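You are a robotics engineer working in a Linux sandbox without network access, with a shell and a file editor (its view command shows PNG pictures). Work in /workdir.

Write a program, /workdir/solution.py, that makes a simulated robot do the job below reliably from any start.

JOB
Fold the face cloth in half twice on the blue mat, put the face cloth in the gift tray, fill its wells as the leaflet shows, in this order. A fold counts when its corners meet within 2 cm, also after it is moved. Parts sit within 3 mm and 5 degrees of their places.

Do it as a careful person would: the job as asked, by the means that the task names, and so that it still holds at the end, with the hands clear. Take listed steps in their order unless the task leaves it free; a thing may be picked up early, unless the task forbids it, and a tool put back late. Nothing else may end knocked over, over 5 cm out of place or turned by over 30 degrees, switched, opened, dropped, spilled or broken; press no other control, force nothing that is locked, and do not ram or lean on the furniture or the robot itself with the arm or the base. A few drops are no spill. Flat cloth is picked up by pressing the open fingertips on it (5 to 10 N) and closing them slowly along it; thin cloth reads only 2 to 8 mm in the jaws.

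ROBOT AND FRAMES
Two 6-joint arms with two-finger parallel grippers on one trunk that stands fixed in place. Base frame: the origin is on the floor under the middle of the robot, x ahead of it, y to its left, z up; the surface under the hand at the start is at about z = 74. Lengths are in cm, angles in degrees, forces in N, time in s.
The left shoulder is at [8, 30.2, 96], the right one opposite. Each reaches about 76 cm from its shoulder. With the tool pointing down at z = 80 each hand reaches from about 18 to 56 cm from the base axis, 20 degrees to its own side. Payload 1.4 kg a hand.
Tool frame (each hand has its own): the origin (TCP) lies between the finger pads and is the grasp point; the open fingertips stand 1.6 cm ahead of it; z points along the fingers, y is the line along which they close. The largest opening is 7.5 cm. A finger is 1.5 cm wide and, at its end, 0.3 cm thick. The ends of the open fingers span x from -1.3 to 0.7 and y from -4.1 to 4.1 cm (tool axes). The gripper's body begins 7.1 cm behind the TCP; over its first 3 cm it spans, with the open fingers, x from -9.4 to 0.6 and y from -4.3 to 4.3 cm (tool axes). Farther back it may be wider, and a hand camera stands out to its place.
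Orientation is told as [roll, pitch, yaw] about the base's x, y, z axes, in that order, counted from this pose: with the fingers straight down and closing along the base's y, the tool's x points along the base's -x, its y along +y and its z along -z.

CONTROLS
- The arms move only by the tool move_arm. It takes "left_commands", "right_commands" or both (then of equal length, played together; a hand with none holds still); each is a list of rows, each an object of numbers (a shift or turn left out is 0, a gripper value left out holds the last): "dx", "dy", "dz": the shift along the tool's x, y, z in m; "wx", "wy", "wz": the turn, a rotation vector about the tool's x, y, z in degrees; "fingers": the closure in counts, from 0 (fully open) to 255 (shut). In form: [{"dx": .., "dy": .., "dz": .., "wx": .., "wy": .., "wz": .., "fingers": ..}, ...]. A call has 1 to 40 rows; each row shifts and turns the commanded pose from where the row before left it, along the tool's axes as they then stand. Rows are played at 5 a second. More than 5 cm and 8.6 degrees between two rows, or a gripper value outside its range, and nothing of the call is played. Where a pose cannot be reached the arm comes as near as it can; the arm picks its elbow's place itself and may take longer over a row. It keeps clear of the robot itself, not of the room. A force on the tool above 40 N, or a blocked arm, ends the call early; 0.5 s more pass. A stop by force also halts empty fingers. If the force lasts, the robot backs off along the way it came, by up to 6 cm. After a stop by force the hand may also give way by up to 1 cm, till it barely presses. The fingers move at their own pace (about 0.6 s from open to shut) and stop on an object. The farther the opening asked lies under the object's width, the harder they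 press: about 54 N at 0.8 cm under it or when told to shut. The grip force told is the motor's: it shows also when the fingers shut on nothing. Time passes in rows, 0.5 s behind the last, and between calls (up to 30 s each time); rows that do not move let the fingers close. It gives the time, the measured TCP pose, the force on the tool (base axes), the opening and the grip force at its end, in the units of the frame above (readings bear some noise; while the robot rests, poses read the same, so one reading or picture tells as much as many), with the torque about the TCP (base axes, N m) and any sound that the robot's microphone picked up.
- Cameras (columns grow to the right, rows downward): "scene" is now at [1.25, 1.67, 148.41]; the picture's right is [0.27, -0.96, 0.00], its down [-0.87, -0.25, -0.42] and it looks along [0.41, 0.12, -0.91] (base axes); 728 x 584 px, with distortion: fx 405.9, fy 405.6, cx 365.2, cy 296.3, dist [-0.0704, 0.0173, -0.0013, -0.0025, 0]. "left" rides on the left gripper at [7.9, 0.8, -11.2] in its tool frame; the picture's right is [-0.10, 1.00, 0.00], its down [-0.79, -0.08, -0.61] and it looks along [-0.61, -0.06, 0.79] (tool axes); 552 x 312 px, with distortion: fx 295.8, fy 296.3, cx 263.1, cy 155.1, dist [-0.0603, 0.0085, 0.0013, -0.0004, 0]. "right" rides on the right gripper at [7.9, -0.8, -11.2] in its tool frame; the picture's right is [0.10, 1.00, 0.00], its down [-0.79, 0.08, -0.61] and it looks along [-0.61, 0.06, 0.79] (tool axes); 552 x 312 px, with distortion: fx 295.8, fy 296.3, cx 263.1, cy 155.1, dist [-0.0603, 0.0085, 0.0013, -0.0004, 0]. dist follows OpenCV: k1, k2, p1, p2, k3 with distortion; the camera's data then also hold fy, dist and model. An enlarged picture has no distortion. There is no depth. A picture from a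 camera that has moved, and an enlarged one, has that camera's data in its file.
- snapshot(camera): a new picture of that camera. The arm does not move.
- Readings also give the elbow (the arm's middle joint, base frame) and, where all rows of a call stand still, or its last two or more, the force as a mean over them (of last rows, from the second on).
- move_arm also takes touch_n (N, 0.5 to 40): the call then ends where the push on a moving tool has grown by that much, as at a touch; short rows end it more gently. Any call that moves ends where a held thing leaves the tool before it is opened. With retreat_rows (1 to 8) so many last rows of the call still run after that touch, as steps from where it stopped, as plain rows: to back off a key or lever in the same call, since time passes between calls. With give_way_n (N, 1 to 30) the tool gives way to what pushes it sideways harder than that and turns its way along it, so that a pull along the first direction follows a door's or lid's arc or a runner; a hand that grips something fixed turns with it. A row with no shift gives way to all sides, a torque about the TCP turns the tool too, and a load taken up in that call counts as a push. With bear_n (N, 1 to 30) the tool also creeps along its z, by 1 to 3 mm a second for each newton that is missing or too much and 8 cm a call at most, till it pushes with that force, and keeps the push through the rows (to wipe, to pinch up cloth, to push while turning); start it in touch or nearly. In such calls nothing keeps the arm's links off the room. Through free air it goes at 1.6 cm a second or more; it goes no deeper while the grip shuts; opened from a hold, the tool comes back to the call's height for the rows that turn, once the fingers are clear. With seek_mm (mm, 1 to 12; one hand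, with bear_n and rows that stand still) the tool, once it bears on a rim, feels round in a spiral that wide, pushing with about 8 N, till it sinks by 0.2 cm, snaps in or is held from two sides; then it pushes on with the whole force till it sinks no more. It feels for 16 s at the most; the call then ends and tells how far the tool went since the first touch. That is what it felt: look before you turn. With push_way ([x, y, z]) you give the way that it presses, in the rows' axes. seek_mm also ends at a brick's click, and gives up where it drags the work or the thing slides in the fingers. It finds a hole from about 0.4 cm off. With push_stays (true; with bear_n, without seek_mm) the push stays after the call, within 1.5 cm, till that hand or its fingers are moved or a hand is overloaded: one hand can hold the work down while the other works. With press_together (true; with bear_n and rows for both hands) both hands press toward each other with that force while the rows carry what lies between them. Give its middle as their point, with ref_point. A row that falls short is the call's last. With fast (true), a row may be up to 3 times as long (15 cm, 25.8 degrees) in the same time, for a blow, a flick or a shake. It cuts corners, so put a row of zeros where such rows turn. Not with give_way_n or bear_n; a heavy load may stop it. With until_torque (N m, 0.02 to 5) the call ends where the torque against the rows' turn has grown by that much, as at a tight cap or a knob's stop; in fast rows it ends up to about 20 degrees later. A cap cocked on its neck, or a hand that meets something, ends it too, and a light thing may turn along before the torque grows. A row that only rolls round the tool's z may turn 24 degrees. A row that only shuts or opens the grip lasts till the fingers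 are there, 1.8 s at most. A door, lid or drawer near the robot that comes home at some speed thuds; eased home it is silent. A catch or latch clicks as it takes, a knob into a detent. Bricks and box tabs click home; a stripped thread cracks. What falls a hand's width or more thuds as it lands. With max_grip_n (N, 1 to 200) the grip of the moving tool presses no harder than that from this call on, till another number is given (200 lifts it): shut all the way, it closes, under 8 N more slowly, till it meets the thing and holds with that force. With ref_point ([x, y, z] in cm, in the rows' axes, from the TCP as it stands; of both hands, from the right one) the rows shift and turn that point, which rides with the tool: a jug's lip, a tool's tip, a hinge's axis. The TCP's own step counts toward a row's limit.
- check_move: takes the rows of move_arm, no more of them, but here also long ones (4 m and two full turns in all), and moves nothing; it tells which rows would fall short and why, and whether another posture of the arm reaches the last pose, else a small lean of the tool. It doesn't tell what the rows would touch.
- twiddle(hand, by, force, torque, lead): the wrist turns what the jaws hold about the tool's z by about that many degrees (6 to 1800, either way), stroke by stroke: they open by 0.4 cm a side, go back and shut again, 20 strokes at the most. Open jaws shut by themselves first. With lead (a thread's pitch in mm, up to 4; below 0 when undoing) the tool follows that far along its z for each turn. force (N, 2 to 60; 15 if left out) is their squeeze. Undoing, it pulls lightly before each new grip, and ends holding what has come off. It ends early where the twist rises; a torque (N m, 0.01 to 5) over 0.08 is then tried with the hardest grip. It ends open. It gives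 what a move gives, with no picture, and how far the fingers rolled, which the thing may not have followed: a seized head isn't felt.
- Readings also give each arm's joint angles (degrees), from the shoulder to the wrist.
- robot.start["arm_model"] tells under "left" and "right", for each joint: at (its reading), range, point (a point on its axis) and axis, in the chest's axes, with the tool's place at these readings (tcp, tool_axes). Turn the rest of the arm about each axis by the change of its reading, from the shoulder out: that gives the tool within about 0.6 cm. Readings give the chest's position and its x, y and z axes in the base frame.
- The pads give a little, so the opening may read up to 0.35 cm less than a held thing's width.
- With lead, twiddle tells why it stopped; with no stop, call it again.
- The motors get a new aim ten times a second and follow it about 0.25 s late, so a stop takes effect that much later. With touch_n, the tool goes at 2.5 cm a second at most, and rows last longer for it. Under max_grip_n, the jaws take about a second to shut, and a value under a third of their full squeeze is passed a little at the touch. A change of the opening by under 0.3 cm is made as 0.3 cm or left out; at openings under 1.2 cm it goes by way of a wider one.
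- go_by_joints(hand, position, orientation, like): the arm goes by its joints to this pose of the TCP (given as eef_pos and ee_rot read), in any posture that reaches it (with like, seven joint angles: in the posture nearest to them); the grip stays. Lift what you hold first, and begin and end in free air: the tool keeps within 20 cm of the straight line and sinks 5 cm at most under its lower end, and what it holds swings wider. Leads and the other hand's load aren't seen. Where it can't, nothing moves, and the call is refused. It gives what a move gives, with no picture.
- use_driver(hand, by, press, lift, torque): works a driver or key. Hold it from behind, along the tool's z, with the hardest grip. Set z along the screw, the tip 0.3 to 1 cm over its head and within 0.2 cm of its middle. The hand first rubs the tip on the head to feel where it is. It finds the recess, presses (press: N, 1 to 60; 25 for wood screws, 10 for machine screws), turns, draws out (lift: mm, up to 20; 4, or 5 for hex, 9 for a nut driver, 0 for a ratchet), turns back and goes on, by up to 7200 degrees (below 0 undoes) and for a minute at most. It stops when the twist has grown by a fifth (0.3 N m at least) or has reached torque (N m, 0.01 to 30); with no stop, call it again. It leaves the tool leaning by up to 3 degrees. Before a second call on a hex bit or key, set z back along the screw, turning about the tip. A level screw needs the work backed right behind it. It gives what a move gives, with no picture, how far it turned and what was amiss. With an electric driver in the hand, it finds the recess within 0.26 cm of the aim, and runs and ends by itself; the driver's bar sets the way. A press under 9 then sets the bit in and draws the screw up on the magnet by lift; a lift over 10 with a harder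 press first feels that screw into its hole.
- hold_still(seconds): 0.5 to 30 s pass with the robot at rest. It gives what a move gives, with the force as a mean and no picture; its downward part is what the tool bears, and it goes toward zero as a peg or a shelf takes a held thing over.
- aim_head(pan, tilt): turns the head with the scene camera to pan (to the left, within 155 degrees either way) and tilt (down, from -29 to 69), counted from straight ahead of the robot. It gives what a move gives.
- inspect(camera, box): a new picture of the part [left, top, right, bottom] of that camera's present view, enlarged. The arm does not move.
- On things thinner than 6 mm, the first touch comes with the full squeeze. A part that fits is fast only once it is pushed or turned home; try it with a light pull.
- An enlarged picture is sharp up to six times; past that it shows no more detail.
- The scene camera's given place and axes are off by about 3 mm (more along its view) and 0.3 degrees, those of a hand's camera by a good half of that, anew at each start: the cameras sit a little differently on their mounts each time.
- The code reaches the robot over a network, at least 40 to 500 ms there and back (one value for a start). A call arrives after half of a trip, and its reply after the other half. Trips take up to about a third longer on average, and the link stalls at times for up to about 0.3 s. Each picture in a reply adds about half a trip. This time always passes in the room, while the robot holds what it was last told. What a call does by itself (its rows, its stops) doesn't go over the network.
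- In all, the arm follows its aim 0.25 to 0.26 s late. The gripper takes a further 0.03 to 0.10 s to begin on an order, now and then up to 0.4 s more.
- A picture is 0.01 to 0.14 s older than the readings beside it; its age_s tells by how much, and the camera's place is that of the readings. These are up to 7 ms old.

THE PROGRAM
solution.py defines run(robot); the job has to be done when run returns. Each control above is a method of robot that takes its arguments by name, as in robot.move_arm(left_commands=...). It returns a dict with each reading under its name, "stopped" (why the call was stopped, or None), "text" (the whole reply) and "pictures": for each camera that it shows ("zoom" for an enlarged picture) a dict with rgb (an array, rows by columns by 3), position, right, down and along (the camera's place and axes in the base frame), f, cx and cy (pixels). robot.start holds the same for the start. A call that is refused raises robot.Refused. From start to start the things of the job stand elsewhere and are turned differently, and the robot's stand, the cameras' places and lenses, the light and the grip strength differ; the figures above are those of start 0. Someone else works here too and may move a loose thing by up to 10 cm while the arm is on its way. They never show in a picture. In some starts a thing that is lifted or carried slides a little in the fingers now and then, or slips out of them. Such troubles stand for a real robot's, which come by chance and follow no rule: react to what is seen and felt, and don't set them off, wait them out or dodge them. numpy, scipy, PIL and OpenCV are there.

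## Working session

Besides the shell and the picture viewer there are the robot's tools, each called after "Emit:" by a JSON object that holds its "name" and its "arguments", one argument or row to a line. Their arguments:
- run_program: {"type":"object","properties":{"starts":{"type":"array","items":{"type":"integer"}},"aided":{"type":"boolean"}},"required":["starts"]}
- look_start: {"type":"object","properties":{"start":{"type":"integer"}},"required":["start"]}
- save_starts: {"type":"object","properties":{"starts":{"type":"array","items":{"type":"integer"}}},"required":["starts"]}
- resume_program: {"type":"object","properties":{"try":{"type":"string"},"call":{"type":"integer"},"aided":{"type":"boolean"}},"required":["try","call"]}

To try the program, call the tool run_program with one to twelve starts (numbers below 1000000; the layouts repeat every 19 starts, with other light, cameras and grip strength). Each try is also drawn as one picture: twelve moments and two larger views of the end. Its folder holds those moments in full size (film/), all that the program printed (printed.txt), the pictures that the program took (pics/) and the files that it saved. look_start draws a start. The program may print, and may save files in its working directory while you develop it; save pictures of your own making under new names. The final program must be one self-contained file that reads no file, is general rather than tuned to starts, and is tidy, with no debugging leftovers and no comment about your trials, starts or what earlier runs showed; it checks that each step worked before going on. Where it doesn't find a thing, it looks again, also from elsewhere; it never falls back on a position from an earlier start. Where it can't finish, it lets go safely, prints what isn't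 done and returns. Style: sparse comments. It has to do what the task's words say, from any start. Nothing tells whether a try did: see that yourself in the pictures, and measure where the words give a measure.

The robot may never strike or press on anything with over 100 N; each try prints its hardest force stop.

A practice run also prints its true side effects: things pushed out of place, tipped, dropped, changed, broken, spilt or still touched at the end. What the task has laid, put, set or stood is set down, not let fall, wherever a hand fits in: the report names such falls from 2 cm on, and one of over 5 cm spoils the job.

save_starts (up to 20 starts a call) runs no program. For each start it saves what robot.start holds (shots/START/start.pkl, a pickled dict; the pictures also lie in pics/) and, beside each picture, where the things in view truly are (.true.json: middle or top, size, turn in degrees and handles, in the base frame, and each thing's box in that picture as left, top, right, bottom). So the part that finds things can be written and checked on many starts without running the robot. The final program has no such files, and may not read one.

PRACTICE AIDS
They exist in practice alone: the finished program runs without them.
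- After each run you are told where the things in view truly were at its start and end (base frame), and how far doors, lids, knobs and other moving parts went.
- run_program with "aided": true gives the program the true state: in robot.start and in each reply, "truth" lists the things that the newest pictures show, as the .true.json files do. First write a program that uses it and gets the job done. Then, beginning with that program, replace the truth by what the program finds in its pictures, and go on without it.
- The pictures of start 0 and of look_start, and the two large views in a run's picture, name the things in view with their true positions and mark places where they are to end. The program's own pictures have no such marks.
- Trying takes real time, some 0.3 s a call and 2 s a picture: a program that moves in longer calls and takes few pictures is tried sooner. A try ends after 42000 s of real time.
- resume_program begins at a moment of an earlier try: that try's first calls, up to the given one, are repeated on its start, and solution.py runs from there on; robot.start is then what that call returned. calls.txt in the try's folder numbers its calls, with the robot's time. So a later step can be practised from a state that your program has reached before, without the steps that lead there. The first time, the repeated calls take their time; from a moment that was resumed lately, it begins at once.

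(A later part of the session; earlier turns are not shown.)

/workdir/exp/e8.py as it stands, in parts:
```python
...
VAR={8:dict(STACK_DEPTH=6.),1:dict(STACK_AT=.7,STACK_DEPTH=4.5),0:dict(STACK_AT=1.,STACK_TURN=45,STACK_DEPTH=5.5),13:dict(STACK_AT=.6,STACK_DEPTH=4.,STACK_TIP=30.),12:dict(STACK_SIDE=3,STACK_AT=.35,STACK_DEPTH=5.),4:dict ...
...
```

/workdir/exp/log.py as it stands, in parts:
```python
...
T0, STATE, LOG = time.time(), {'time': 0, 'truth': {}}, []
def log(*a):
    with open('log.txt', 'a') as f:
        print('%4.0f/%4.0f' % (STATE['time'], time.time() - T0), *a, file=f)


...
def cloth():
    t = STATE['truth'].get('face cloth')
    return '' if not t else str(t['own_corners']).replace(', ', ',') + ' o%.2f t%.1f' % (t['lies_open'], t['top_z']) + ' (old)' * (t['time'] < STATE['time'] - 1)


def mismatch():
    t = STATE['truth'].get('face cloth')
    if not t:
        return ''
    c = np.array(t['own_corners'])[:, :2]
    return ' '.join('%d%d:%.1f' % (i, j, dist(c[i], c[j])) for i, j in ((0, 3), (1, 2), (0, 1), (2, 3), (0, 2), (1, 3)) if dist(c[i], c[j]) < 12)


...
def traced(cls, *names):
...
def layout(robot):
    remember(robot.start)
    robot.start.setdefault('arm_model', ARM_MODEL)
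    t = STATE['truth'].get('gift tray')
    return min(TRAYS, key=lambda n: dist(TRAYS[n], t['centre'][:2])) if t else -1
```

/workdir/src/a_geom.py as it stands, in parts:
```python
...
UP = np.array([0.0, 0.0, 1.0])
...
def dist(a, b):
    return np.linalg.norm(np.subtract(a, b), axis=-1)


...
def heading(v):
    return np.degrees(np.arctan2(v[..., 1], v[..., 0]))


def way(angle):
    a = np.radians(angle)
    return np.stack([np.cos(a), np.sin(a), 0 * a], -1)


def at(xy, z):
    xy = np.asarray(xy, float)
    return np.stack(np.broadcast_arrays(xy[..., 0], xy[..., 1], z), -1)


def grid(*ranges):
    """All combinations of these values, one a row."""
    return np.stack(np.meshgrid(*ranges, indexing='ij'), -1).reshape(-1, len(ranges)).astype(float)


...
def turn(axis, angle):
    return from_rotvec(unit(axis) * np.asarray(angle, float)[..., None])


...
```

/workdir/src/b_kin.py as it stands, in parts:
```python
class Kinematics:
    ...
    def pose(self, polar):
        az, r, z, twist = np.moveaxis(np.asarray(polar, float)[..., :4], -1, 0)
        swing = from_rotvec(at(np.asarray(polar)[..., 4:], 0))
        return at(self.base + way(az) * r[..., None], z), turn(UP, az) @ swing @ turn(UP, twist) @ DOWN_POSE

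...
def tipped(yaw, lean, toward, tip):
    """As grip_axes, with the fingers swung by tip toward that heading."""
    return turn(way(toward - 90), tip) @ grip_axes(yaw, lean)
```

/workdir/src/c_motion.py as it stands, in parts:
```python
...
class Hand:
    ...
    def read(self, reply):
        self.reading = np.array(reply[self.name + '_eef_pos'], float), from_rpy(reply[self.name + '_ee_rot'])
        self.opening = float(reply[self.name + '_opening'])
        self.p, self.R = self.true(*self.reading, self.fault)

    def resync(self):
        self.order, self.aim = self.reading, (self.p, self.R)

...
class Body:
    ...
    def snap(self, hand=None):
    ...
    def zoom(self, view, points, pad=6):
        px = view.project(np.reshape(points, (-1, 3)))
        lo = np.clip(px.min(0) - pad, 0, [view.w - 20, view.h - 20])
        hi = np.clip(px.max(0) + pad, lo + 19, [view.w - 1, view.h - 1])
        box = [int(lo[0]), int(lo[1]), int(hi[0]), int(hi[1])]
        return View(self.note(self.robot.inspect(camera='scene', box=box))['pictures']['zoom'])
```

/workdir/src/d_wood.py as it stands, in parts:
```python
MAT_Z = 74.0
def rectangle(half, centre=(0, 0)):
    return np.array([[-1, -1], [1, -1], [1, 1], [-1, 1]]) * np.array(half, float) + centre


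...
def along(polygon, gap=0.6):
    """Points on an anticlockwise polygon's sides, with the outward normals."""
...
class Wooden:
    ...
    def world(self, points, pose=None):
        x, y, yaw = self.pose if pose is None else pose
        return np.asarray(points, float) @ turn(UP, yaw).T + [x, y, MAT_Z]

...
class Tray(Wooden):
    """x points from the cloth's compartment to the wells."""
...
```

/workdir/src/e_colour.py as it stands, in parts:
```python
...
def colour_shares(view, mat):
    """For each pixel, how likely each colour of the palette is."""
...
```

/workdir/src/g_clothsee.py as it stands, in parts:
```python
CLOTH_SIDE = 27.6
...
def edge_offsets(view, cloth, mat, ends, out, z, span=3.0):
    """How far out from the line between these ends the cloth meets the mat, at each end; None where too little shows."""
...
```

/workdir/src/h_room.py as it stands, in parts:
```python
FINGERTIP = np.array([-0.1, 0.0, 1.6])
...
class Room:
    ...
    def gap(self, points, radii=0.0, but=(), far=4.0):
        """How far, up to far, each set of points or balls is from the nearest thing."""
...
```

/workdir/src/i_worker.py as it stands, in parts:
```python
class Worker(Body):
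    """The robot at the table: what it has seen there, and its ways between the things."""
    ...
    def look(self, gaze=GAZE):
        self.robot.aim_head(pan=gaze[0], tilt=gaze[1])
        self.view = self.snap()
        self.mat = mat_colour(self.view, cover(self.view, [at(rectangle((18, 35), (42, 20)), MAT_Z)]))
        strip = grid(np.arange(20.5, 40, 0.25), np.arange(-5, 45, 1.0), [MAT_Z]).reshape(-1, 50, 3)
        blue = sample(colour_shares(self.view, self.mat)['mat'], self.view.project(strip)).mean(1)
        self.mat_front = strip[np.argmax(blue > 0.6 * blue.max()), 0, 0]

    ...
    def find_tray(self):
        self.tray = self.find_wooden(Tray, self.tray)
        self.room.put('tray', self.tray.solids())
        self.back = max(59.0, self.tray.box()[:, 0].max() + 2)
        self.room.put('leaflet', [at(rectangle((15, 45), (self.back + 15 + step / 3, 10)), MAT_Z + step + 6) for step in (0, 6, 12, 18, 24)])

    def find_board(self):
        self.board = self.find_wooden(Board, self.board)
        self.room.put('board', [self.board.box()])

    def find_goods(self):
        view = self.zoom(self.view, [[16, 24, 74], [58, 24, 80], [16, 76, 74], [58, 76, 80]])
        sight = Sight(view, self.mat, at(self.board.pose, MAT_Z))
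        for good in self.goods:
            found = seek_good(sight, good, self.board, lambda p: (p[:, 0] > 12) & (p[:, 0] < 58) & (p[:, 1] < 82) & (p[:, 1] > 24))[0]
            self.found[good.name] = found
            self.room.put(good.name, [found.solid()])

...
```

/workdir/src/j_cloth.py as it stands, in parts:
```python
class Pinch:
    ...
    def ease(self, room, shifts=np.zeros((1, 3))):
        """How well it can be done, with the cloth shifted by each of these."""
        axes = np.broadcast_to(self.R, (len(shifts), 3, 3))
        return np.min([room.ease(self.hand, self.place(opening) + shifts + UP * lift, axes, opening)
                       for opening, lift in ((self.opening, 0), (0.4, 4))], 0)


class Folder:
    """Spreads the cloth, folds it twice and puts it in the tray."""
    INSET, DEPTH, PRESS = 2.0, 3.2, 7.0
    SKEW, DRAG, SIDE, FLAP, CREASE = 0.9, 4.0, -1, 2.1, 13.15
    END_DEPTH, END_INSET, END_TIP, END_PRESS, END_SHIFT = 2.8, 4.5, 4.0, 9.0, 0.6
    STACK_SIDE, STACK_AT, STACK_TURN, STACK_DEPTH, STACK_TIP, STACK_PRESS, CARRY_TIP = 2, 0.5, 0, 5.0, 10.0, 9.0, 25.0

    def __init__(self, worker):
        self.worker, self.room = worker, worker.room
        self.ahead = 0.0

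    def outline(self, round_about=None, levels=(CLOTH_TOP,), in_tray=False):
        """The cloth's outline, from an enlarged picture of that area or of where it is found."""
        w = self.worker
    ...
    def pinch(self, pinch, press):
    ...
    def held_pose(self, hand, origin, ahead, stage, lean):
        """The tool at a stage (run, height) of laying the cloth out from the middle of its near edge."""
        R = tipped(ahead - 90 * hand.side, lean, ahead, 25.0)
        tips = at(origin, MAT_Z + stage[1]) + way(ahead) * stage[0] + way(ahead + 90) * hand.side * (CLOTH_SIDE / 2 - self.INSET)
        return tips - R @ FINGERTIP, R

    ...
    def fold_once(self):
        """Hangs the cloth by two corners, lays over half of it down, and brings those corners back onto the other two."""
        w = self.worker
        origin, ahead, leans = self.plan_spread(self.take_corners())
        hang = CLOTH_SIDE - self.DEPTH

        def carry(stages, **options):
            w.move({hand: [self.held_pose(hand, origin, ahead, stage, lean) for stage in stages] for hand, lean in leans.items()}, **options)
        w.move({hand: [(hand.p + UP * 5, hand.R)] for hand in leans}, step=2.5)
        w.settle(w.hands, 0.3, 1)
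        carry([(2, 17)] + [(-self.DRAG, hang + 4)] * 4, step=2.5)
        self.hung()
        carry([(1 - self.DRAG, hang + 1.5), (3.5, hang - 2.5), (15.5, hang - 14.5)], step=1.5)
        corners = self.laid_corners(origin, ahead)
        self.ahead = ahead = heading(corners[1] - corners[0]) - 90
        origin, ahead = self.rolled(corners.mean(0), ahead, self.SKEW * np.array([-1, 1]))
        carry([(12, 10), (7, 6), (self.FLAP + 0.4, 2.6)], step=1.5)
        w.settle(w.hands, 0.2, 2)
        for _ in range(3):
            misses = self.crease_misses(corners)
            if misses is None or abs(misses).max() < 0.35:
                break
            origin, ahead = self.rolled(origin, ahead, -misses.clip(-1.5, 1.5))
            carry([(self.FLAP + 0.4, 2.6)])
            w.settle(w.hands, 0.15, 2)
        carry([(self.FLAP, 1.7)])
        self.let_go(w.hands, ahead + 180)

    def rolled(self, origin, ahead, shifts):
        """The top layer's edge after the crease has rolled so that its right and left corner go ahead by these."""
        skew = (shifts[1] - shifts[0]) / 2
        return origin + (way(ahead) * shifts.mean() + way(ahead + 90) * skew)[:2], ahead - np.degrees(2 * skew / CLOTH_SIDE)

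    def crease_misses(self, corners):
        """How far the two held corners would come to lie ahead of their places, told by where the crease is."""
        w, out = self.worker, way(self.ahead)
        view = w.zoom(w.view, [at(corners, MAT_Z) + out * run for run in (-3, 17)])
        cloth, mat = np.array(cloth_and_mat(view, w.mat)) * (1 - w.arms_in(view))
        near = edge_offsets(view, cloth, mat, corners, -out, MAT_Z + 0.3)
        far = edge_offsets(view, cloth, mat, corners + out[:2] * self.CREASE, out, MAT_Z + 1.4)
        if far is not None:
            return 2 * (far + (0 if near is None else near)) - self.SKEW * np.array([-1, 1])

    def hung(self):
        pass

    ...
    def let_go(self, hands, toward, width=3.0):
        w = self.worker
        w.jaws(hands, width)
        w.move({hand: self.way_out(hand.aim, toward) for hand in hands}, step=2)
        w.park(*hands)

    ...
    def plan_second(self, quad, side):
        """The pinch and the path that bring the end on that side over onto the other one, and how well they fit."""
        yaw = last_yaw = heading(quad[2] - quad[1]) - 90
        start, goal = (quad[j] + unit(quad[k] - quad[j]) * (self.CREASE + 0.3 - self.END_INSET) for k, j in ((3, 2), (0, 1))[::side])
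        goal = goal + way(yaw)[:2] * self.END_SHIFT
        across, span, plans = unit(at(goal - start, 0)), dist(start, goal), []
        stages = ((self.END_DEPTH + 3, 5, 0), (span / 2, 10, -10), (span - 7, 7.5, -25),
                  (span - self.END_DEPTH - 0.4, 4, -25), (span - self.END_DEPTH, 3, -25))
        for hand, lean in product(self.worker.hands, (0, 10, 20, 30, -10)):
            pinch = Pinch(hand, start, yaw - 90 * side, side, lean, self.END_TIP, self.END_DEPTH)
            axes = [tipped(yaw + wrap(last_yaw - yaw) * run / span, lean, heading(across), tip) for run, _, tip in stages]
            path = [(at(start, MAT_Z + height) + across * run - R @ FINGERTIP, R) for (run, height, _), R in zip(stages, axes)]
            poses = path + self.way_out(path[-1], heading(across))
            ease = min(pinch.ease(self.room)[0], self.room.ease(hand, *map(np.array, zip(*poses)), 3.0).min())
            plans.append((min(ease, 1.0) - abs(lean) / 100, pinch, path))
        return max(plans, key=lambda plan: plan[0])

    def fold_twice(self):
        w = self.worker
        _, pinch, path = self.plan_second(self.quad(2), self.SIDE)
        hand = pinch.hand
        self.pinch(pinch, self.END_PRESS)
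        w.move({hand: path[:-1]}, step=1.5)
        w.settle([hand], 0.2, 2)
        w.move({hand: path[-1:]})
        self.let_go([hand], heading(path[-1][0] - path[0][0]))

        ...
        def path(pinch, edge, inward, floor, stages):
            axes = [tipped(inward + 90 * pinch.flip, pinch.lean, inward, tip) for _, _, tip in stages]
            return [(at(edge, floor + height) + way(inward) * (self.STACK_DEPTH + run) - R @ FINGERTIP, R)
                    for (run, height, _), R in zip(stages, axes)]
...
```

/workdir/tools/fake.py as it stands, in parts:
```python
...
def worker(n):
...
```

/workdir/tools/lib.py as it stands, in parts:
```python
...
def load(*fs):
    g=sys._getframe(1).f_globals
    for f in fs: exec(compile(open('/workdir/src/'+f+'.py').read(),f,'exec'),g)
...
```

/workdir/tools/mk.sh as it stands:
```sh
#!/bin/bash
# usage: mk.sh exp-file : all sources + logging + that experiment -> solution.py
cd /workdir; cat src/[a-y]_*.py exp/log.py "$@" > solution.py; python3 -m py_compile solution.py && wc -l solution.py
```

```bash
cd /workdir
python3 - <<'E'
p='src/j_cloth.py';s=open(p).read()
s=s.replace("0.9, 4.0, -1, 2.1, 13.15","0.9, 4.0, -1, 2.4, 13.15\n    STRIPE, END_FLAP, END_LAST, END_OVER = 10.7, 0.0, -25, 0")
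s=s.replace("2, 0.5, 0, 5.0, 10.0, 9.0, 25.0","2, 0.5, 0, 6.0, 10.0, 9.0, 25.0")
s=s.replace('''        for _ in range(3):
            misses = self.crease_misses(corners)
            if misses is None or abs(misses).max() < 0.35:
                break
            origin, ahead = self.rolled(origin, ahead, -misses.clip(-1.5, 1.5))
''','''        for _ in range(2):
            misses = self.crease_misses(corners)
            if misses is None or abs(misses).max() < 0.45:
                break
            origin, ahead = self.rolled(origin, ahead, -0.8 * misses.clip(-1.5, 1.5))
''')
i=s.index('    def crease_misses');j=s.index('    def hung')
s=s[:i]+'''    def crease_misses(self, corners):
        """How far the two held corners would come to lie ahead of their places, told by the stripe on the top layer."""
        w, out = self.worker, way(self.ahead)
        view = w.zoom(w.view, [at(corners, MAT_Z) + out * run for run in (-3, 17)])
        shares = colour_shares(view, w.mat)
        stripe = edge_offsets(view, shares['cream'] + shares['white'], shares['purple'], corners + out[:2] * self.STRIPE, out, MAT_Z + 2)
        if stripe is not None:
            return stripe - self.SKEW * np.array([-1, 1])

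'''+s[j:]
s=s.replace('''        stages = ((self.END_DEPTH + 3, 5, 0), (span / 2, 10, -10), (span - 7, 7.5, -25),
                  (span - self.END_DEPTH - 0.4, 4, -25), (span - self.END_DEPTH, 3, -25))
''','''        r, last = span / 2 - self.END_DEPTH, self.END_LAST
        stages = [(span / 2 + run, height, tip) for run, height, tip in (
            (-0.72 * r, 0.45 * r, 0), (0, 0.9 * r, 0.4 * last), (0.62 * r, max(0.68 * r, 5), last), (r + self.END_OVER, 4, last), (r - 0.4 - self.END_FLAP, 4, last), (r - self.END_FLAP, 3, last))]
''')
s=s.replace("self.let_go([hand], heading(path[-1][0] - path[0][0]))","self.let_go([hand], heading(path[-1][0] - path[0][0]), max(3.0, self.END_DEPTH))")
open(p,'w').write(s)
E
cat > exp/r1.py <<'E'

traced(Folder,'pinch','let_go','quad')
def hung(self):
    w=self.worker;log('hung',cloth());w.zoom(w.view,np.array([h.p+d for h in w.hands if h.opening<2 for d in grid((-12,12),(-12,12),(0,74-h.p[2]))]))
Folder.hung=hung
def rel(f):
    c=np.array(STATE['truth']['face cloth']['own_corners']);M=np.array([way(f.ahead),way(f.ahead+90),UP])
    return ' '.join('%d-%d%s'%(i,j,M@(c[i]-c[j])) for i,j in ((3,0),(2,1),(1,0),(2,3)) if dist(c[i],c[j])<12)
def run(robot):
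    layout(robot);w=Worker(robot);f=Folder(w);f.__dict__.update(VAR);f.ahead=SAVED[1]
    for h,x in zip(w.hands,SAVED[0]): h.fault=np.array(x);h.read(robot.start);h.resync()
    w.look();w.find_tray();w.find_board();w.find_goods();STATE['cloth']=1;log(VAR);print(rel(f))
    try:
        for step in STEPS:
            getattr(f,step)();w.snap();log('==',step,cloth(),mismatch());print(rel(f))
    except Exception as e:
        log(traceback.format_exc());print(repr(e))
    w.zoom(w.view,np.array(STATE['truth']['face cloth']['centre'])+grid((-12,12),(-12,12),[0]))
E
cat > tools/res.sh <<'E'
#!/bin/bash
# res.sh TRY 'dict(...)' 'steps' [exp]
cd /workdir; python3 - "$@" <<'P' > exp/_r.py
import sys,pickle
a=sys.argv;d=pickle.load(open('runs/%s/state.pkl'%a[1],'rb'))
print('\nSAVED=',repr(([[round(x,4) for x in f] for f in list(d.values())[0][0]],float(list(d.values())[0][1]))));print('VAR=',a[2]);print('STEPS=',repr(a[3].split()));print(open(a[4] if len(a)>4 else 'exp/r1.py').read())
P
tools/mk.sh exp/_r.py
E
chmod +x tools/res.sh; tools/res.sh 016_start0 "dict(END_DEPTH=4.3,END_SHIFT=0)" "fold_twice"
```

```text
1551 solution.py
```

Emit:
{"name": "resume_program", "arguments": {
  "try": "016_start0",
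  "call": 66,
  "aided": true
}}

```text
start 0: the program ran to its end; ended at 196 s after 25 calls; force stops 0; side effects: none; picture: runs/017_start0/film.png
truly, at the start (base frame, cm): face cloth middle [45.6, 27.1, 76.1], its own corners [[46.9, 34.5, 74.4], [40.1, 27.3, 74.3], [44.8, 13.0, 74.3], [54.4, 34.1, 74.4]], 34% lying open; blue mat top [57.2, 22.0, 74.0], turned 90.0 degrees; gift tray top [37.0, -9.7, 74.5], turned 95.0 degrees; gift tray middle [43.5, -9.1, 75.4], turned -85.0 degrees; bath oil bottle middle [40.7, 49.9, 78.7], turned -36.0 degrees; balm tin middle [43.1, 42.6, 75.4], turned 86.0 degrees; bath fizzer middle [44.4, 63.6, 76.5], turned 33.0 degrees; lilac soap middle [51.5, 64.0, 77.2], turned -8.0 degrees; nail brush middle [48.8, 44.1, 76.2], turned -83.0 degrees; goods board middle [40.9, 57.4, 74.4], turned -93.0 degrees
truly, at the end (base frame, cm): face cloth middle [32.2, 27.6, 75.3], its own corners [[25.9, 33.6, 74.3], [26.9, 34.2, 76.4], [26.2, 35.7, 75.2], [25.3, 34.1, 74.8]], 27% lying open; blue mat top [57.2, 22.0, 74.0], turned 90.0 degrees; gift tray top [37.0, -9.7, 74.5], turned 95.0 degrees; gift tray middle [43.5, -9.1, 75.4], turned -85.0 degrees; bath oil bottle middle [40.7, 49.9, 78.7], turned -36.0 degrees; balm tin middle [43.1, 42.6, 75.4], turned 86.0 degrees; bath fizzer middle [44.4, 63.6, 76.5], turned 33.0 degrees; lilac soap middle [51.5, 64.0, 77.2], turned -8.0 degrees; nail brush middle [48.8, 44.1, 76.2], turned -83.0 degrees; teal t-shirt middle [42.2, -79.0, 76.2], its own corners (two of the hem, then the upper outer ends) [[37.1, -81.3, 74.3], [42.6, -78.4, 74.2], [45.4, -85.2, 74.1], [37.8, -67.5, 74.1]], the middle of its top edge [46.7, -75.5, 74.2], 22% lying open
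3-0[-0.5  0.6  1.2] 2-1[-1.2  0.7  1.5]
3-0[-0.6  0.5  0.5] 2-1[-0.7  1.5 -1.2] 1-0[1.  0.6 2.1] 2-3[0.9 1.6 0.4]
```

```bash
cd /workdir; tools/res.sh 016_start0 "dict(END_DEPTH=5.8,END_SHIFT=0,END_INSET=6)" "fold_twice"
```

```text
1551 solution.py
```

Emit:
{"name": "resume_program", "arguments": {
  "try": "016_start0",
  "call": 66,
  "aided": true
}}

```text
start 0: the program ran to its end; ended at 194 s after 25 calls; force stops 0; side effects: none; picture: runs/018_start0/film.png
truly, at the start (base frame, cm): face cloth middle [45.6, 27.1, 76.1], its own corners [[46.9, 34.5, 74.4], [40.1, 27.3, 74.3], [44.8, 13.0, 74.3], [54.4, 34.1, 74.4]], 34% lying open; blue mat top [57.2, 22.0, 74.0], turned 90.0 degrees; gift tray top [37.0, -9.7, 74.5], turned 95.0 degrees; gift tray middle [43.5, -9.1, 75.4], turned -85.0 degrees; bath oil bottle middle [40.7, 49.9, 78.7], turned -36.0 degrees; balm tin middle [43.1, 42.6, 75.4], turned 86.0 degrees; bath fizzer middle [44.4, 63.6, 76.5], turned 33.0 degrees; lilac soap middle [51.5, 64.0, 77.2], turned -8.0 degrees; nail brush middle [48.8, 44.1, 76.2], turned -83.0 degrees; goods board middle [40.9, 57.4, 74.4], turned -93.0 degrees
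truly, at the end (base frame, cm): face cloth middle [32.2, 27.1, 75.3], its own corners [[25.9, 33.6, 74.3], [26.3, 32.8, 76.4], [26.0, 34.5, 75.5], [25.3, 34.1, 74.9]], 27% lying open; blue mat top [57.2, 22.0, 74.0], turned 90.0 degrees; gift tray top [37.0, -9.7, 74.5], turned 95.0 degrees; gift tray middle [43.5, -9.1, 75.4], turned -85.0 degrees; bath oil bottle middle [40.7, 49.9, 78.7], turned -36.0 degrees; balm tin middle [43.1, 42.6, 75.4], turned 86.0 degrees; bath fizzer middle [44.4, 63.6, 76.5], turned 33.0 degrees; lilac soap middle [51.5, 64.0, 77.2], turned -8.0 degrees; nail brush middle [48.8, 44.1, 76.2], turned -83.0 degrees; teal t-shirt middle [42.2, -79.0, 76.2], its own corners (two of the hem, then the upper outer ends) [[37.1, -81.3, 74.3], [42.6, -78.4, 74.2], [45.4, -85.2, 74.1], [37.8, -67.5, 74.1]], the middle of its top edge [46.7, -75.5, 74.2], 22% lying open
3-0[-0.5  0.6  1.2] 2-1[-1.2  0.7  1.5]
3-0[-0.6  0.5  0.6] 2-1[-0.3  1.7 -0.9] 1-0[ 0.4 -0.8  2.1] 2-3[0.7 0.4 0.6]
```

```bash
cd /workdir; ls runs | tail -3
```

```text
016_start8
017_start0
018_start0
```

```bash
cd /workdir
cat tools/t20.py | head -40
```

```text
exec(open("/workdir/tools/fake.py").read().split("\nif __name__")[0])
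for n in range(19):
    w=worker(n);w.park();F=Folder(w);P=[Pinch(h,np.zeros(2),0,1,l,0,3) for h,l in((w.right,20),(w.left,10))]
    org,ah,le=F.plan_spread(P);q=org+np.array([[0,-13.8],[14,-13.8],[14,13.8],[0,13.8]])@turn(UP,ah)[:2,:2].T
    print(n,org,ah,*map(int,le.values()),*['| %.2f %s %d'%(p[0],p[1].hand.name,p[1].lean) for p in (F.plan_second(q,1),F.plan_second(q,-1))])
```

```bash
cd /workdir; cat > tools/t24.py <<'E'
exec(open("/workdir/tools/fake.py").read().split("\nif __name__")[0])
from multiprocessing import Pool
def stage_ease(w,hand,edge,inward,flip,lean,stages,floor=74):
    e=np.full(len(edge),9.)
    for run,h,tip,op in stages:
        k=e>0
        R=tipped(inward[k]+90*flip,lean,inward[k],tip);p=at(edge[k],floor+h)+way(inward[k])*run-R@FINGERTIP
        if k.any(): e[k]=np.minimum(e[k],w.room.ease(hand,p,R,op))
    return e
def job(n):
    w=worker(n);out=['%2d'%n]
    x = grid(np.arange(max(27, w.mat_front + 4.5), 39, 1.5), np.arange(-2, 38, 0.75), np.arange(-18, 19, 6))
    rim = along(rectangle((8.5, CLOTH_SIDE / 2), (8.5, 0)), 1.5)[0]
    rim = at(x[:, None, :2], MAT_Z) + at(rim, 0) @ turn(UP, x[:, 2]).swapaxes(1, 2)
    gaps = np.minimum(w.room.gap(rim, far=5.0), rim[..., 0].min(1) - w.mat_front + 1)
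    x=x[gaps>min(1.5,gaps.max()-.5)];A=x[:,2];F=Folder(w)
    e1=np.min([np.max([np.min([w.room.ease(h,*F.held_pose(h,x[:,:2],A,st,l),.4) for st in ((-4,28.5),(15.5,10),(3.2,2))],0) for l in (10,20,30)],0) for h in w.hands],0)
    k=e1>min(.6,e1.max()-.1);x,A,e1=x[k],A[k],e1[k]
    for s in (1,-1):
        end=lambda s,a:x[:,:2]+(way(A)*a+way(A+90)*s*14)[:,:2]
        f2=[(1.6,.1,4,5),(4,4,4,.4),(14,9,-8,.4),(23.5,3,-20,4),(26,6.5,-12,4),(26.5,10,5,4)]
        e2=np.array([stage_ease(w,h,end(s,5),A-90*s,fl,l,f2) for h in w.hands for fl in (1,-1) for l in (0,15,30)])
        f3=[(2.6,.7,10,7),(6,4,10,1),(11,9,25,1),(12,15,25,1)]
        lay=[(13.5,14.5,25,1),(13.5,9,25,1),(6,2.2,25,5),(3.5,5.7,17,5),(3,9.7,0,5)]
        e3=[]
        for h in w.hands:
          for fl in (1,-1):
            for l in (0,15,30):
                q=w.tray.pose[2]+np.array([0,90,180,270.]);t=stage_ease(w,h,(w.tray.world(Tray.COMPARTMENT)-way(q)*7)[:,:2],q,fl,l,lay,74.5)
                e3.append(np.minimum(t.max(),stage_ease(w,h,end(-s,7),A+90*s,fl,l,f3)))
        e3=np.array(e3);tot=np.min([e1,e2.max(0),e3.max(0)],0);b=tot.argmax()
        out.append('| side %+d %5.2f %s f1 %.1f f2 %.1f(%s) tr %.1f(%s)'%(s,tot[b],x[b],e1[b],e2[:,b].max(),'lr'[e2[:,b].argmax()//6],e3[:,b].max(),'lr'[e3[:,b].argmax()//6]))
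    return ' '.join(out)
for r in Pool(4).map(job,range(19)): print(r)
E
nproc; time python3 tools/t24.py
```

```text
2
 0 | side +1  0.95 [28.5 20.5 -6. ] f1 1.0 f2 3.6(l) tr 1.0(r) | side -1  0.95 [27.  18.2  0. ] f1 1.0 f2 1.2(l) tr 1.0(l)
 1 | side +1  0.95 [27.  17.5  0. ] f1 1.0 f2 2.3(l) tr 1.0(r) | side -1  0.85 [27. 13.  0.] f1 1.0 f2 0.9(l) tr 0.8(l)
 2 | side +1  0.10 [30.  27.2 12. ] f1 1.5 f2 2.4(l) tr 0.1(l) | side -1  0.92 [30. 28. 12.] f1 1.0 f2 0.9(l) tr 1.0(l)
 3 | side +1  0.95 [28.5 12.2  6. ] f1 1.3 f2 1.1(l) tr 1.0(r) | side -1  0.85 [28.5 13.   0. ] f1 2.1 f2 0.9(l) tr 0.8(l)
 4 | side +1  0.95 [28.5  9.2  6. ] f1 1.3 f2 1.6(l) tr 1.0(r) | side -1  0.75 [27.   8.5  0. ] f1 0.9 f2 0.9(l) tr 0.8(l)
 5 | side +1  0.95 [28.5 19.   6. ] f1 1.3 f2 1.6(l) tr 1.0(l) | side -1  0.95 [33.  19.8 -6. ] f1 2.5 f2 1.0(l) tr 1.0(l)
 6 | side +1  0.95 [27.   8.5  0. ] f1 1.2 f2 1.1(l) tr 1.0(r) | side -1 -0.03 [30.   4.8 18. ] f1 0.8 f2 1.2(l) tr -0.0(r)
 7 | side +1  0.95 [27.  12.2  0. ] f1 1.1 f2 1.9(l) tr 1.0(r) | side -1  0.75 [27.  10.8  0. ] f1 1.1 f2 0.9(l) tr 0.8(l)
 8 | side +1  0.95 [27.  7.  0.] f1 1.2 f2 1.4(l) tr 1.0(r) | side -1  0.75 [31.5  4.8 18. ] f1 2.3 f2 1.4(l) tr 0.8(r)
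 9 | side +1  0.75 [30.  23.5 18. ] f1 0.8 f2 3.4(l) tr 0.8(l) | side -1  0.95 [31.5 22.8 18. ] f1 1.3 f2 1.9(l) tr 1.0(l)
10 | side +1  0.95 [32.  27.2  6. ] f1 1.3 f2 3.1(l) tr 1.0(l) | side -1  0.85 [32.  26.5  6. ] f1 1.3 f2 0.9(l) tr 0.8(l)
11 | side +1  0.95 [27.  10.8  0. ] f1 1.2 f2 2.7(l) tr 1.0(r) | side -1  0.75 [27.   9.2  0. ] f1 1.2 f2 0.9(l) tr 0.8(l)
12 | side +1  0.95 [29.5 27.2 12. ] f1 1.3 f2 2.0(l) tr 1.0(l) | side -1  0.95 [29.5 27.2 12. ] f1 1.3 f2 1.4(l) tr 1.0(l)
13 | side +1  0.95 [30.  7. 12.] f1 1.8 f2 1.0(l) tr 1.0(r) | side -1 -0.03 [27.   6.2  0. ] f1 1.2 f2 0.1(l) tr -0.0(l)
14 | side +1  0.95 [27. 10.  0.] f1 1.2 f2 2.4(l) tr 1.0(r) | side -1  0.75 [27.   8.5  0. ] f1 1.2 f2 0.9(l) tr 0.8(l)
15 | side +1  0.85 [27.  22.8  0. ] f1 0.9 f2 2.3(l) tr 0.8(r) | side -1  0.95 [28.5 22.8  0. ] f1 1.6 f2 1.6(l) tr 1.0(l)
16 | side +1  0.88 [ 31.5  14.5 -12. ] f1 1.9 f2 1.3(l) tr 0.9(r) | side -1  0.75 [36.  13.8 -6. ] f1 1.8 f2 1.1(l) tr 0.8(l)
17 | side +1  0.85 [28.5 22.   6. ] f1 1.3 f2 2.1(l) tr 0.8(r) | side -1  0.85 [27.  22.8  0. ] f1 0.9 f2 0.9(l) tr 0.8(l)
18 | side +1  0.88 [27. 16.  0.] f1 1.0 f2 1.2(l) tr 0.9(r) | side -1  0.95 [ 34.5  16.8 -12. ] f1 1.8 f2 1.0(l) tr 1.0(l)
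real	0m46.137s
user	1m25.486s
sys	0m0.752s
```

```bash
cd /workdir; cp src/j_cloth.py old/j_cloth_v2.py; cat src/d_wood.py | sed -n 20,210p
```

```text
        points.append(a + (b - a) * ((np.arange(n) + 0.5) / n)[:, None])
        normals.append(np.tile(unit([b[1] - a[1], a[0] - b[0]]), (n, 1)))
    return np.vstack(points), np.vstack(normals)


def outside_by(polygon, points):
    """How far points lie outside an anticlockwise convex polygon; below zero within."""
    sides = np.roll(polygon, -1, 0) - polygon
    sides = sides / np.maximum(np.linalg.norm(sides, axis=1), 1e-9)[:, None]
    d = np.asarray(points, float)[..., None, :2] - polygon
    return (d[..., 0] * sides[:, 1] - d[..., 1] * sides[:, 0]).max(-1)


def sample(image, px):
    px = np.asarray(px, np.float32)
    flat = px.reshape(-1, px.shape[-2], 2)
    out = cv2.remap(image, flat[..., 0], flat[..., 1], cv2.INTER_LINEAR, borderMode=cv2.BORDER_REPLICATE)
    return out.reshape(px.shape[:-1] + image.shape[2:])


class Wooden:
    """A wooden thing on the mat, known by the edges where its wood ends."""

    def __init__(self, pose):
        self.pose = np.array(pose, float)

    def world(self, points, pose=None):
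        x, y, yaw = self.pose if pose is None else pose
        return np.asarray(points, float) @ turn(UP, yaw).T + [x, y, MAT_Z]

    def local(self, points):
        return (np.asarray(points, float) - [*self.pose[:2], MAT_Z]) @ turn(UP, self.pose[2])

    def footprint(self):
        return self.world(np.c_[self.OUTLINE, np.zeros(4)])[:, :2]

    def box(self):
        return np.vstack([self.world(np.c_[self.OUTLINE, np.full(4, z)]) for z in (0, self.HEIGHT)])

    def edges(self, eye):
        """The edges seen from eye, in own axes, each with the way out of the wood."""
        p, n = along(self.OUTLINE, self.GAP)
        return np.c_[p, np.full(len(p), self.HEIGHT)], np.c_[n, np.zeros(len(n))]

    def tone(self, view, blur):
        """A picture in which this wood is lighter than what borders on it."""
        r, b = view.rgb[..., 0].astype(np.float32), view.rgb[..., 2].astype(np.float32)
        return cv2.GaussianBlur(r - self.BLUE * b, (0, 0), blur) / (cv2.GaussianBlur(r + b, (0, 0), 4 + 2 * blur) + 40)


class Board(Wooden):
    OUTLINE, HEIGHT, GAP, BLUE = rectangle((9.5, 13.5)), 0.9, 0.4, 0.3


class Tray(Wooden):
    """x points from the cloth's compartment to the wells."""
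    OUTLINE, HEIGHT, GAP, BLUE = rectangle((16.5, 10.0)), 2.8, 0.8, 1.0
    FLOOR, FOAM = 0.5, 1.6
    COMPARTMENT = np.array([-6.5, 0.0, FLOOR])
    INLAY = rectangle((6.2, 9.4), (9.7, 0))
    WELLS = {'tin': circle(2.45, (12.73, 0.15)), 'fizzer': circle(2.05, (12.73, -6.2)),
             'bottle': circle(1.75, (12.73, 6.2)), 'brush': rectangle((1.45, 3.75), (6.56, -4.7)),
             'soap': rectangle((1.35, 3.35), (6.56, 4.78))}

    def well(self, name):
        return self.world(at(self.WELLS[name].mean(0), self.FLOOR))

    def solids(self):
        walls = [rectangle((16.5, 0.3), (0, 9.7 * s)) for s in (-1, 1)] + [rectangle((0.3, 10), (u, 0)) for u in (-16.2, 3.2, 16.2)]
        parts = [at(wall, self.HEIGHT) for wall in walls] + [at(self.INLAY, self.FOAM), at(self.OUTLINE, self.FLOOR)]
        return [self.world(part) for part in parts]

    def edges(self, eye):
        def through(points, z):
            return eye[:2] + (points[:, :2] - eye[:2]) * (z - eye[2]) / (points[:, 2:] - eye[2])
        p, n = super().edges(eye)
        facing = ((eye - p) * n).sum(1) > 0.2 * eye[2]
        found = [(p, n), (p[facing] * [1, 1, 0], n[facing])]
        for hole, low, high, sign in [(w, self.FLOOR, self.FOAM, 1) for w in self.WELLS.values()] + [
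                (self.INLAY, self.FOAM, self.HEIGHT, -1)]:
            p, n = along(hole)
            for z, other in ((low, high), (high, low)):
                q = np.c_[p, np.full(len(p), z)]
                seen = outside_by(hole, through(q, other)) < -0.03
                if sign > 0:
                    seen &= outside_by(self.INLAY, through(q, self.HEIGHT)) < -0.15
                found.append((q[seen], np.c_[sign * n, np.zeros(len(n))][seen]))
        return np.vstack([f[0] for f in found]), np.vstack([f[1] for f in found])


def edge_normals(view, points, outward):
    px = view.project(points)
    t = view.project(points + 0.01 * np.cross(UP, outward)) - px
    n = np.c_[-t[:, 1], t[:, 0]] / np.maximum(np.linalg.norm(t, axis=1), 1e-9)[:, None]
    return px, n


def edge_hits(view, image, points, outward, reach, hidden=None):
    """Where the wood truly ends near each edge point: pixels, normals, and which were found."""
    px, n = edge_normals(view, points, outward)
    s = np.arange(-reach - 1, reach + 1.01, 0.5)
    fall = -np.gradient(sample(image, px[:, None] + n[:, None] * s[:, None]), axis=1)
    k = (fall * (1 - 0.3 * (s / s[-1]) ** 2))[:, 1:-1].argmax(1) + 1
    a, b, c = (fall[np.arange(len(k)), k + i] for i in (-1, 0, 1))
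    shift = 0.5 * (a - c) / np.minimum(a - 2 * b + c, -1e-9)
    hit = px + n * (s[k] + 0.5 * np.clip(shift, -1, 1))[:, None]
    seen = view.holds(points, 4)
    if hidden is not None:
        seen &= sample(hidden, px[None])[0] == 0
    return hit, n, seen & (b > 0.011) & (abs(shift) < 1), seen


def contrast(image, px, n, gap):
    return np.clip(sample(image, px - gap * n) - sample(image, px + gap * n), -0.12, 0.12)


def search_wooden(view, kind):
    """The best pose for such a thing anywhere on the table."""
    cell, low = 0.5, np.array([5.0, -55.0])
    x, y = np.meshgrid(low[0] + cell * np.arange(160), low[1] + cell * np.arange(300), indexing='ij')
    model = kind([0, 0, 0])
    plan = sample(model.tone(view, 0.8), view.project(np.stack([x, y, np.full_like(x, MAT_Z + kind.HEIGHT / 2)], -1)))
    p, n = model.edges(np.array([0, 0, 1e3]))
    slopes = [np.clip(-4 * np.gradient(cv2.GaussianBlur(plan, (0, 0), 1), axis=a), -0.15, 0.15) for a in (0, 1)]
    found = []
    for yaw in range(-90, 90, 3):
        R = turn(UP, yaw)
        cells = np.round((p @ R.T)[:, :2] / cell).astype(int) + 42
        score = 0
        for a in (0, 1):
            kernel = np.zeros((85, 85), np.float32)
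            np.add.at(kernel, tuple(cells.T), (n @ R.T)[:, a])
            score = score + cv2.filter2D(slopes[a], -1, kernel, borderType=cv2.BORDER_CONSTANT)
        i = np.unravel_index(score.argmax(), score.shape)
        found.append((float(score[i]), x[i], y[i], yaw))
    tries = [kind([px, py, yaw + flip]) for _, px, py, yaw in sorted(found)[-4:] for flip in (0, 180)]
    return max(tries, key=lambda thing: fit_wooden(view, thing, (5, 4, 3, 2)))


def fit_wooden(view, thing, reaches):
    """Moves the thing onto its edges in the picture; gives the share of them that was found."""
    image, x = thing.tone(view, 0.8), np.r_[thing.pose, 1.0]
    for reach in reaches:
        p, n = thing.edges(thing.local(view.pos))
        hit, normal, ok, _ = edge_hits(view, image, thing.world(p * x[3]), n @ turn(UP, x[2]).T, reach)
        if ok.sum() < 20:
            return 0.0

        def misses(x):
            off = view.project(thing.world(p[ok] * x[3], x[:3])) - hit[ok]
            return np.r_[(off * normal[ok]).sum(1), 300 * (x[3] - 1)]
        x = least_squares(misses, x, loss='soft_l1' if reach > 3 else 'cauchy', max_nfev=30).x
        thing.pose = x[:3]
    return (abs(misses(x)) < 1.5).sum() / len(p)


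def place_camera(view, thing, hidden, spread, prior):
    """The turn and shift of a camera that lays the thing's edges on its picture, with their covariance."""
    p, n = thing.edges(thing.local(view.pos))
    p, n = thing.world(p), n @ turn(UP, thing.pose[2]).T
    keep = view.holds(p, -30)
    p, n = p[keep], n[keep]
    if len(p) < 40:
        return None
    soft, sharp = thing.tone(view, 2.0), thing.tone(view, 0.8)
    normal = edge_normals(view, p, n)[1]
    steps = np.arange(-spread, spread + 0.01, 1.25)
    turns = np.stack(np.meshgrid(steps, steps, steps), -1).reshape(-1, 3)
    px = view.project((p - view.pos) @ from_rotvec(turns) + view.pos)
    gain = contrast(soft, px, normal, 4) * (sample(hidden, px) == 0)
    x = np.r_[turns[gain.sum(1).argmax()], 0, 0, 0]
    for reach in (12, 8, 5, 3, 2):
        hit, normal, ok, seen = edge_hits(view.shifted(x), sharp, p, n, reach, hidden)
        if ok.sum() < 30:
            return None

        def misses(x):
            return np.r_[((view.shifted(x).project(p[ok]) - hit[ok]) * normal[ok]).sum(1), x / prior]
        fit = least_squares(misses, x, loss='cauchy', f_scale=max(0.7, reach / 4), max_nfev=25)
        x = fit.x
    good = abs(fit.fun[:-6]) < 1.2
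    return x, np.linalg.inv(fit.jac.T @ fit.jac + 1e-6 * np.eye(6)), good.sum(), good.sum() / seen.sum()


def cover(view, solids, grow=0):
    """A mask of what these convex solids hide in the picture."""
    mask = np.zeros((view.h, view.w), np.uint8)
    for solid in solids:
        px = np.clip(view.project(solid), -2000, 3000)
        cv2.fillConvexPoly(mask, cv2.convexHull(np.round(px * 8).astype(np.int32)), 1, shift=3)
    return cv2.dilate(mask, np.ones((2 * grow + 1,) * 2, np.uint8)) if grow else mask
```

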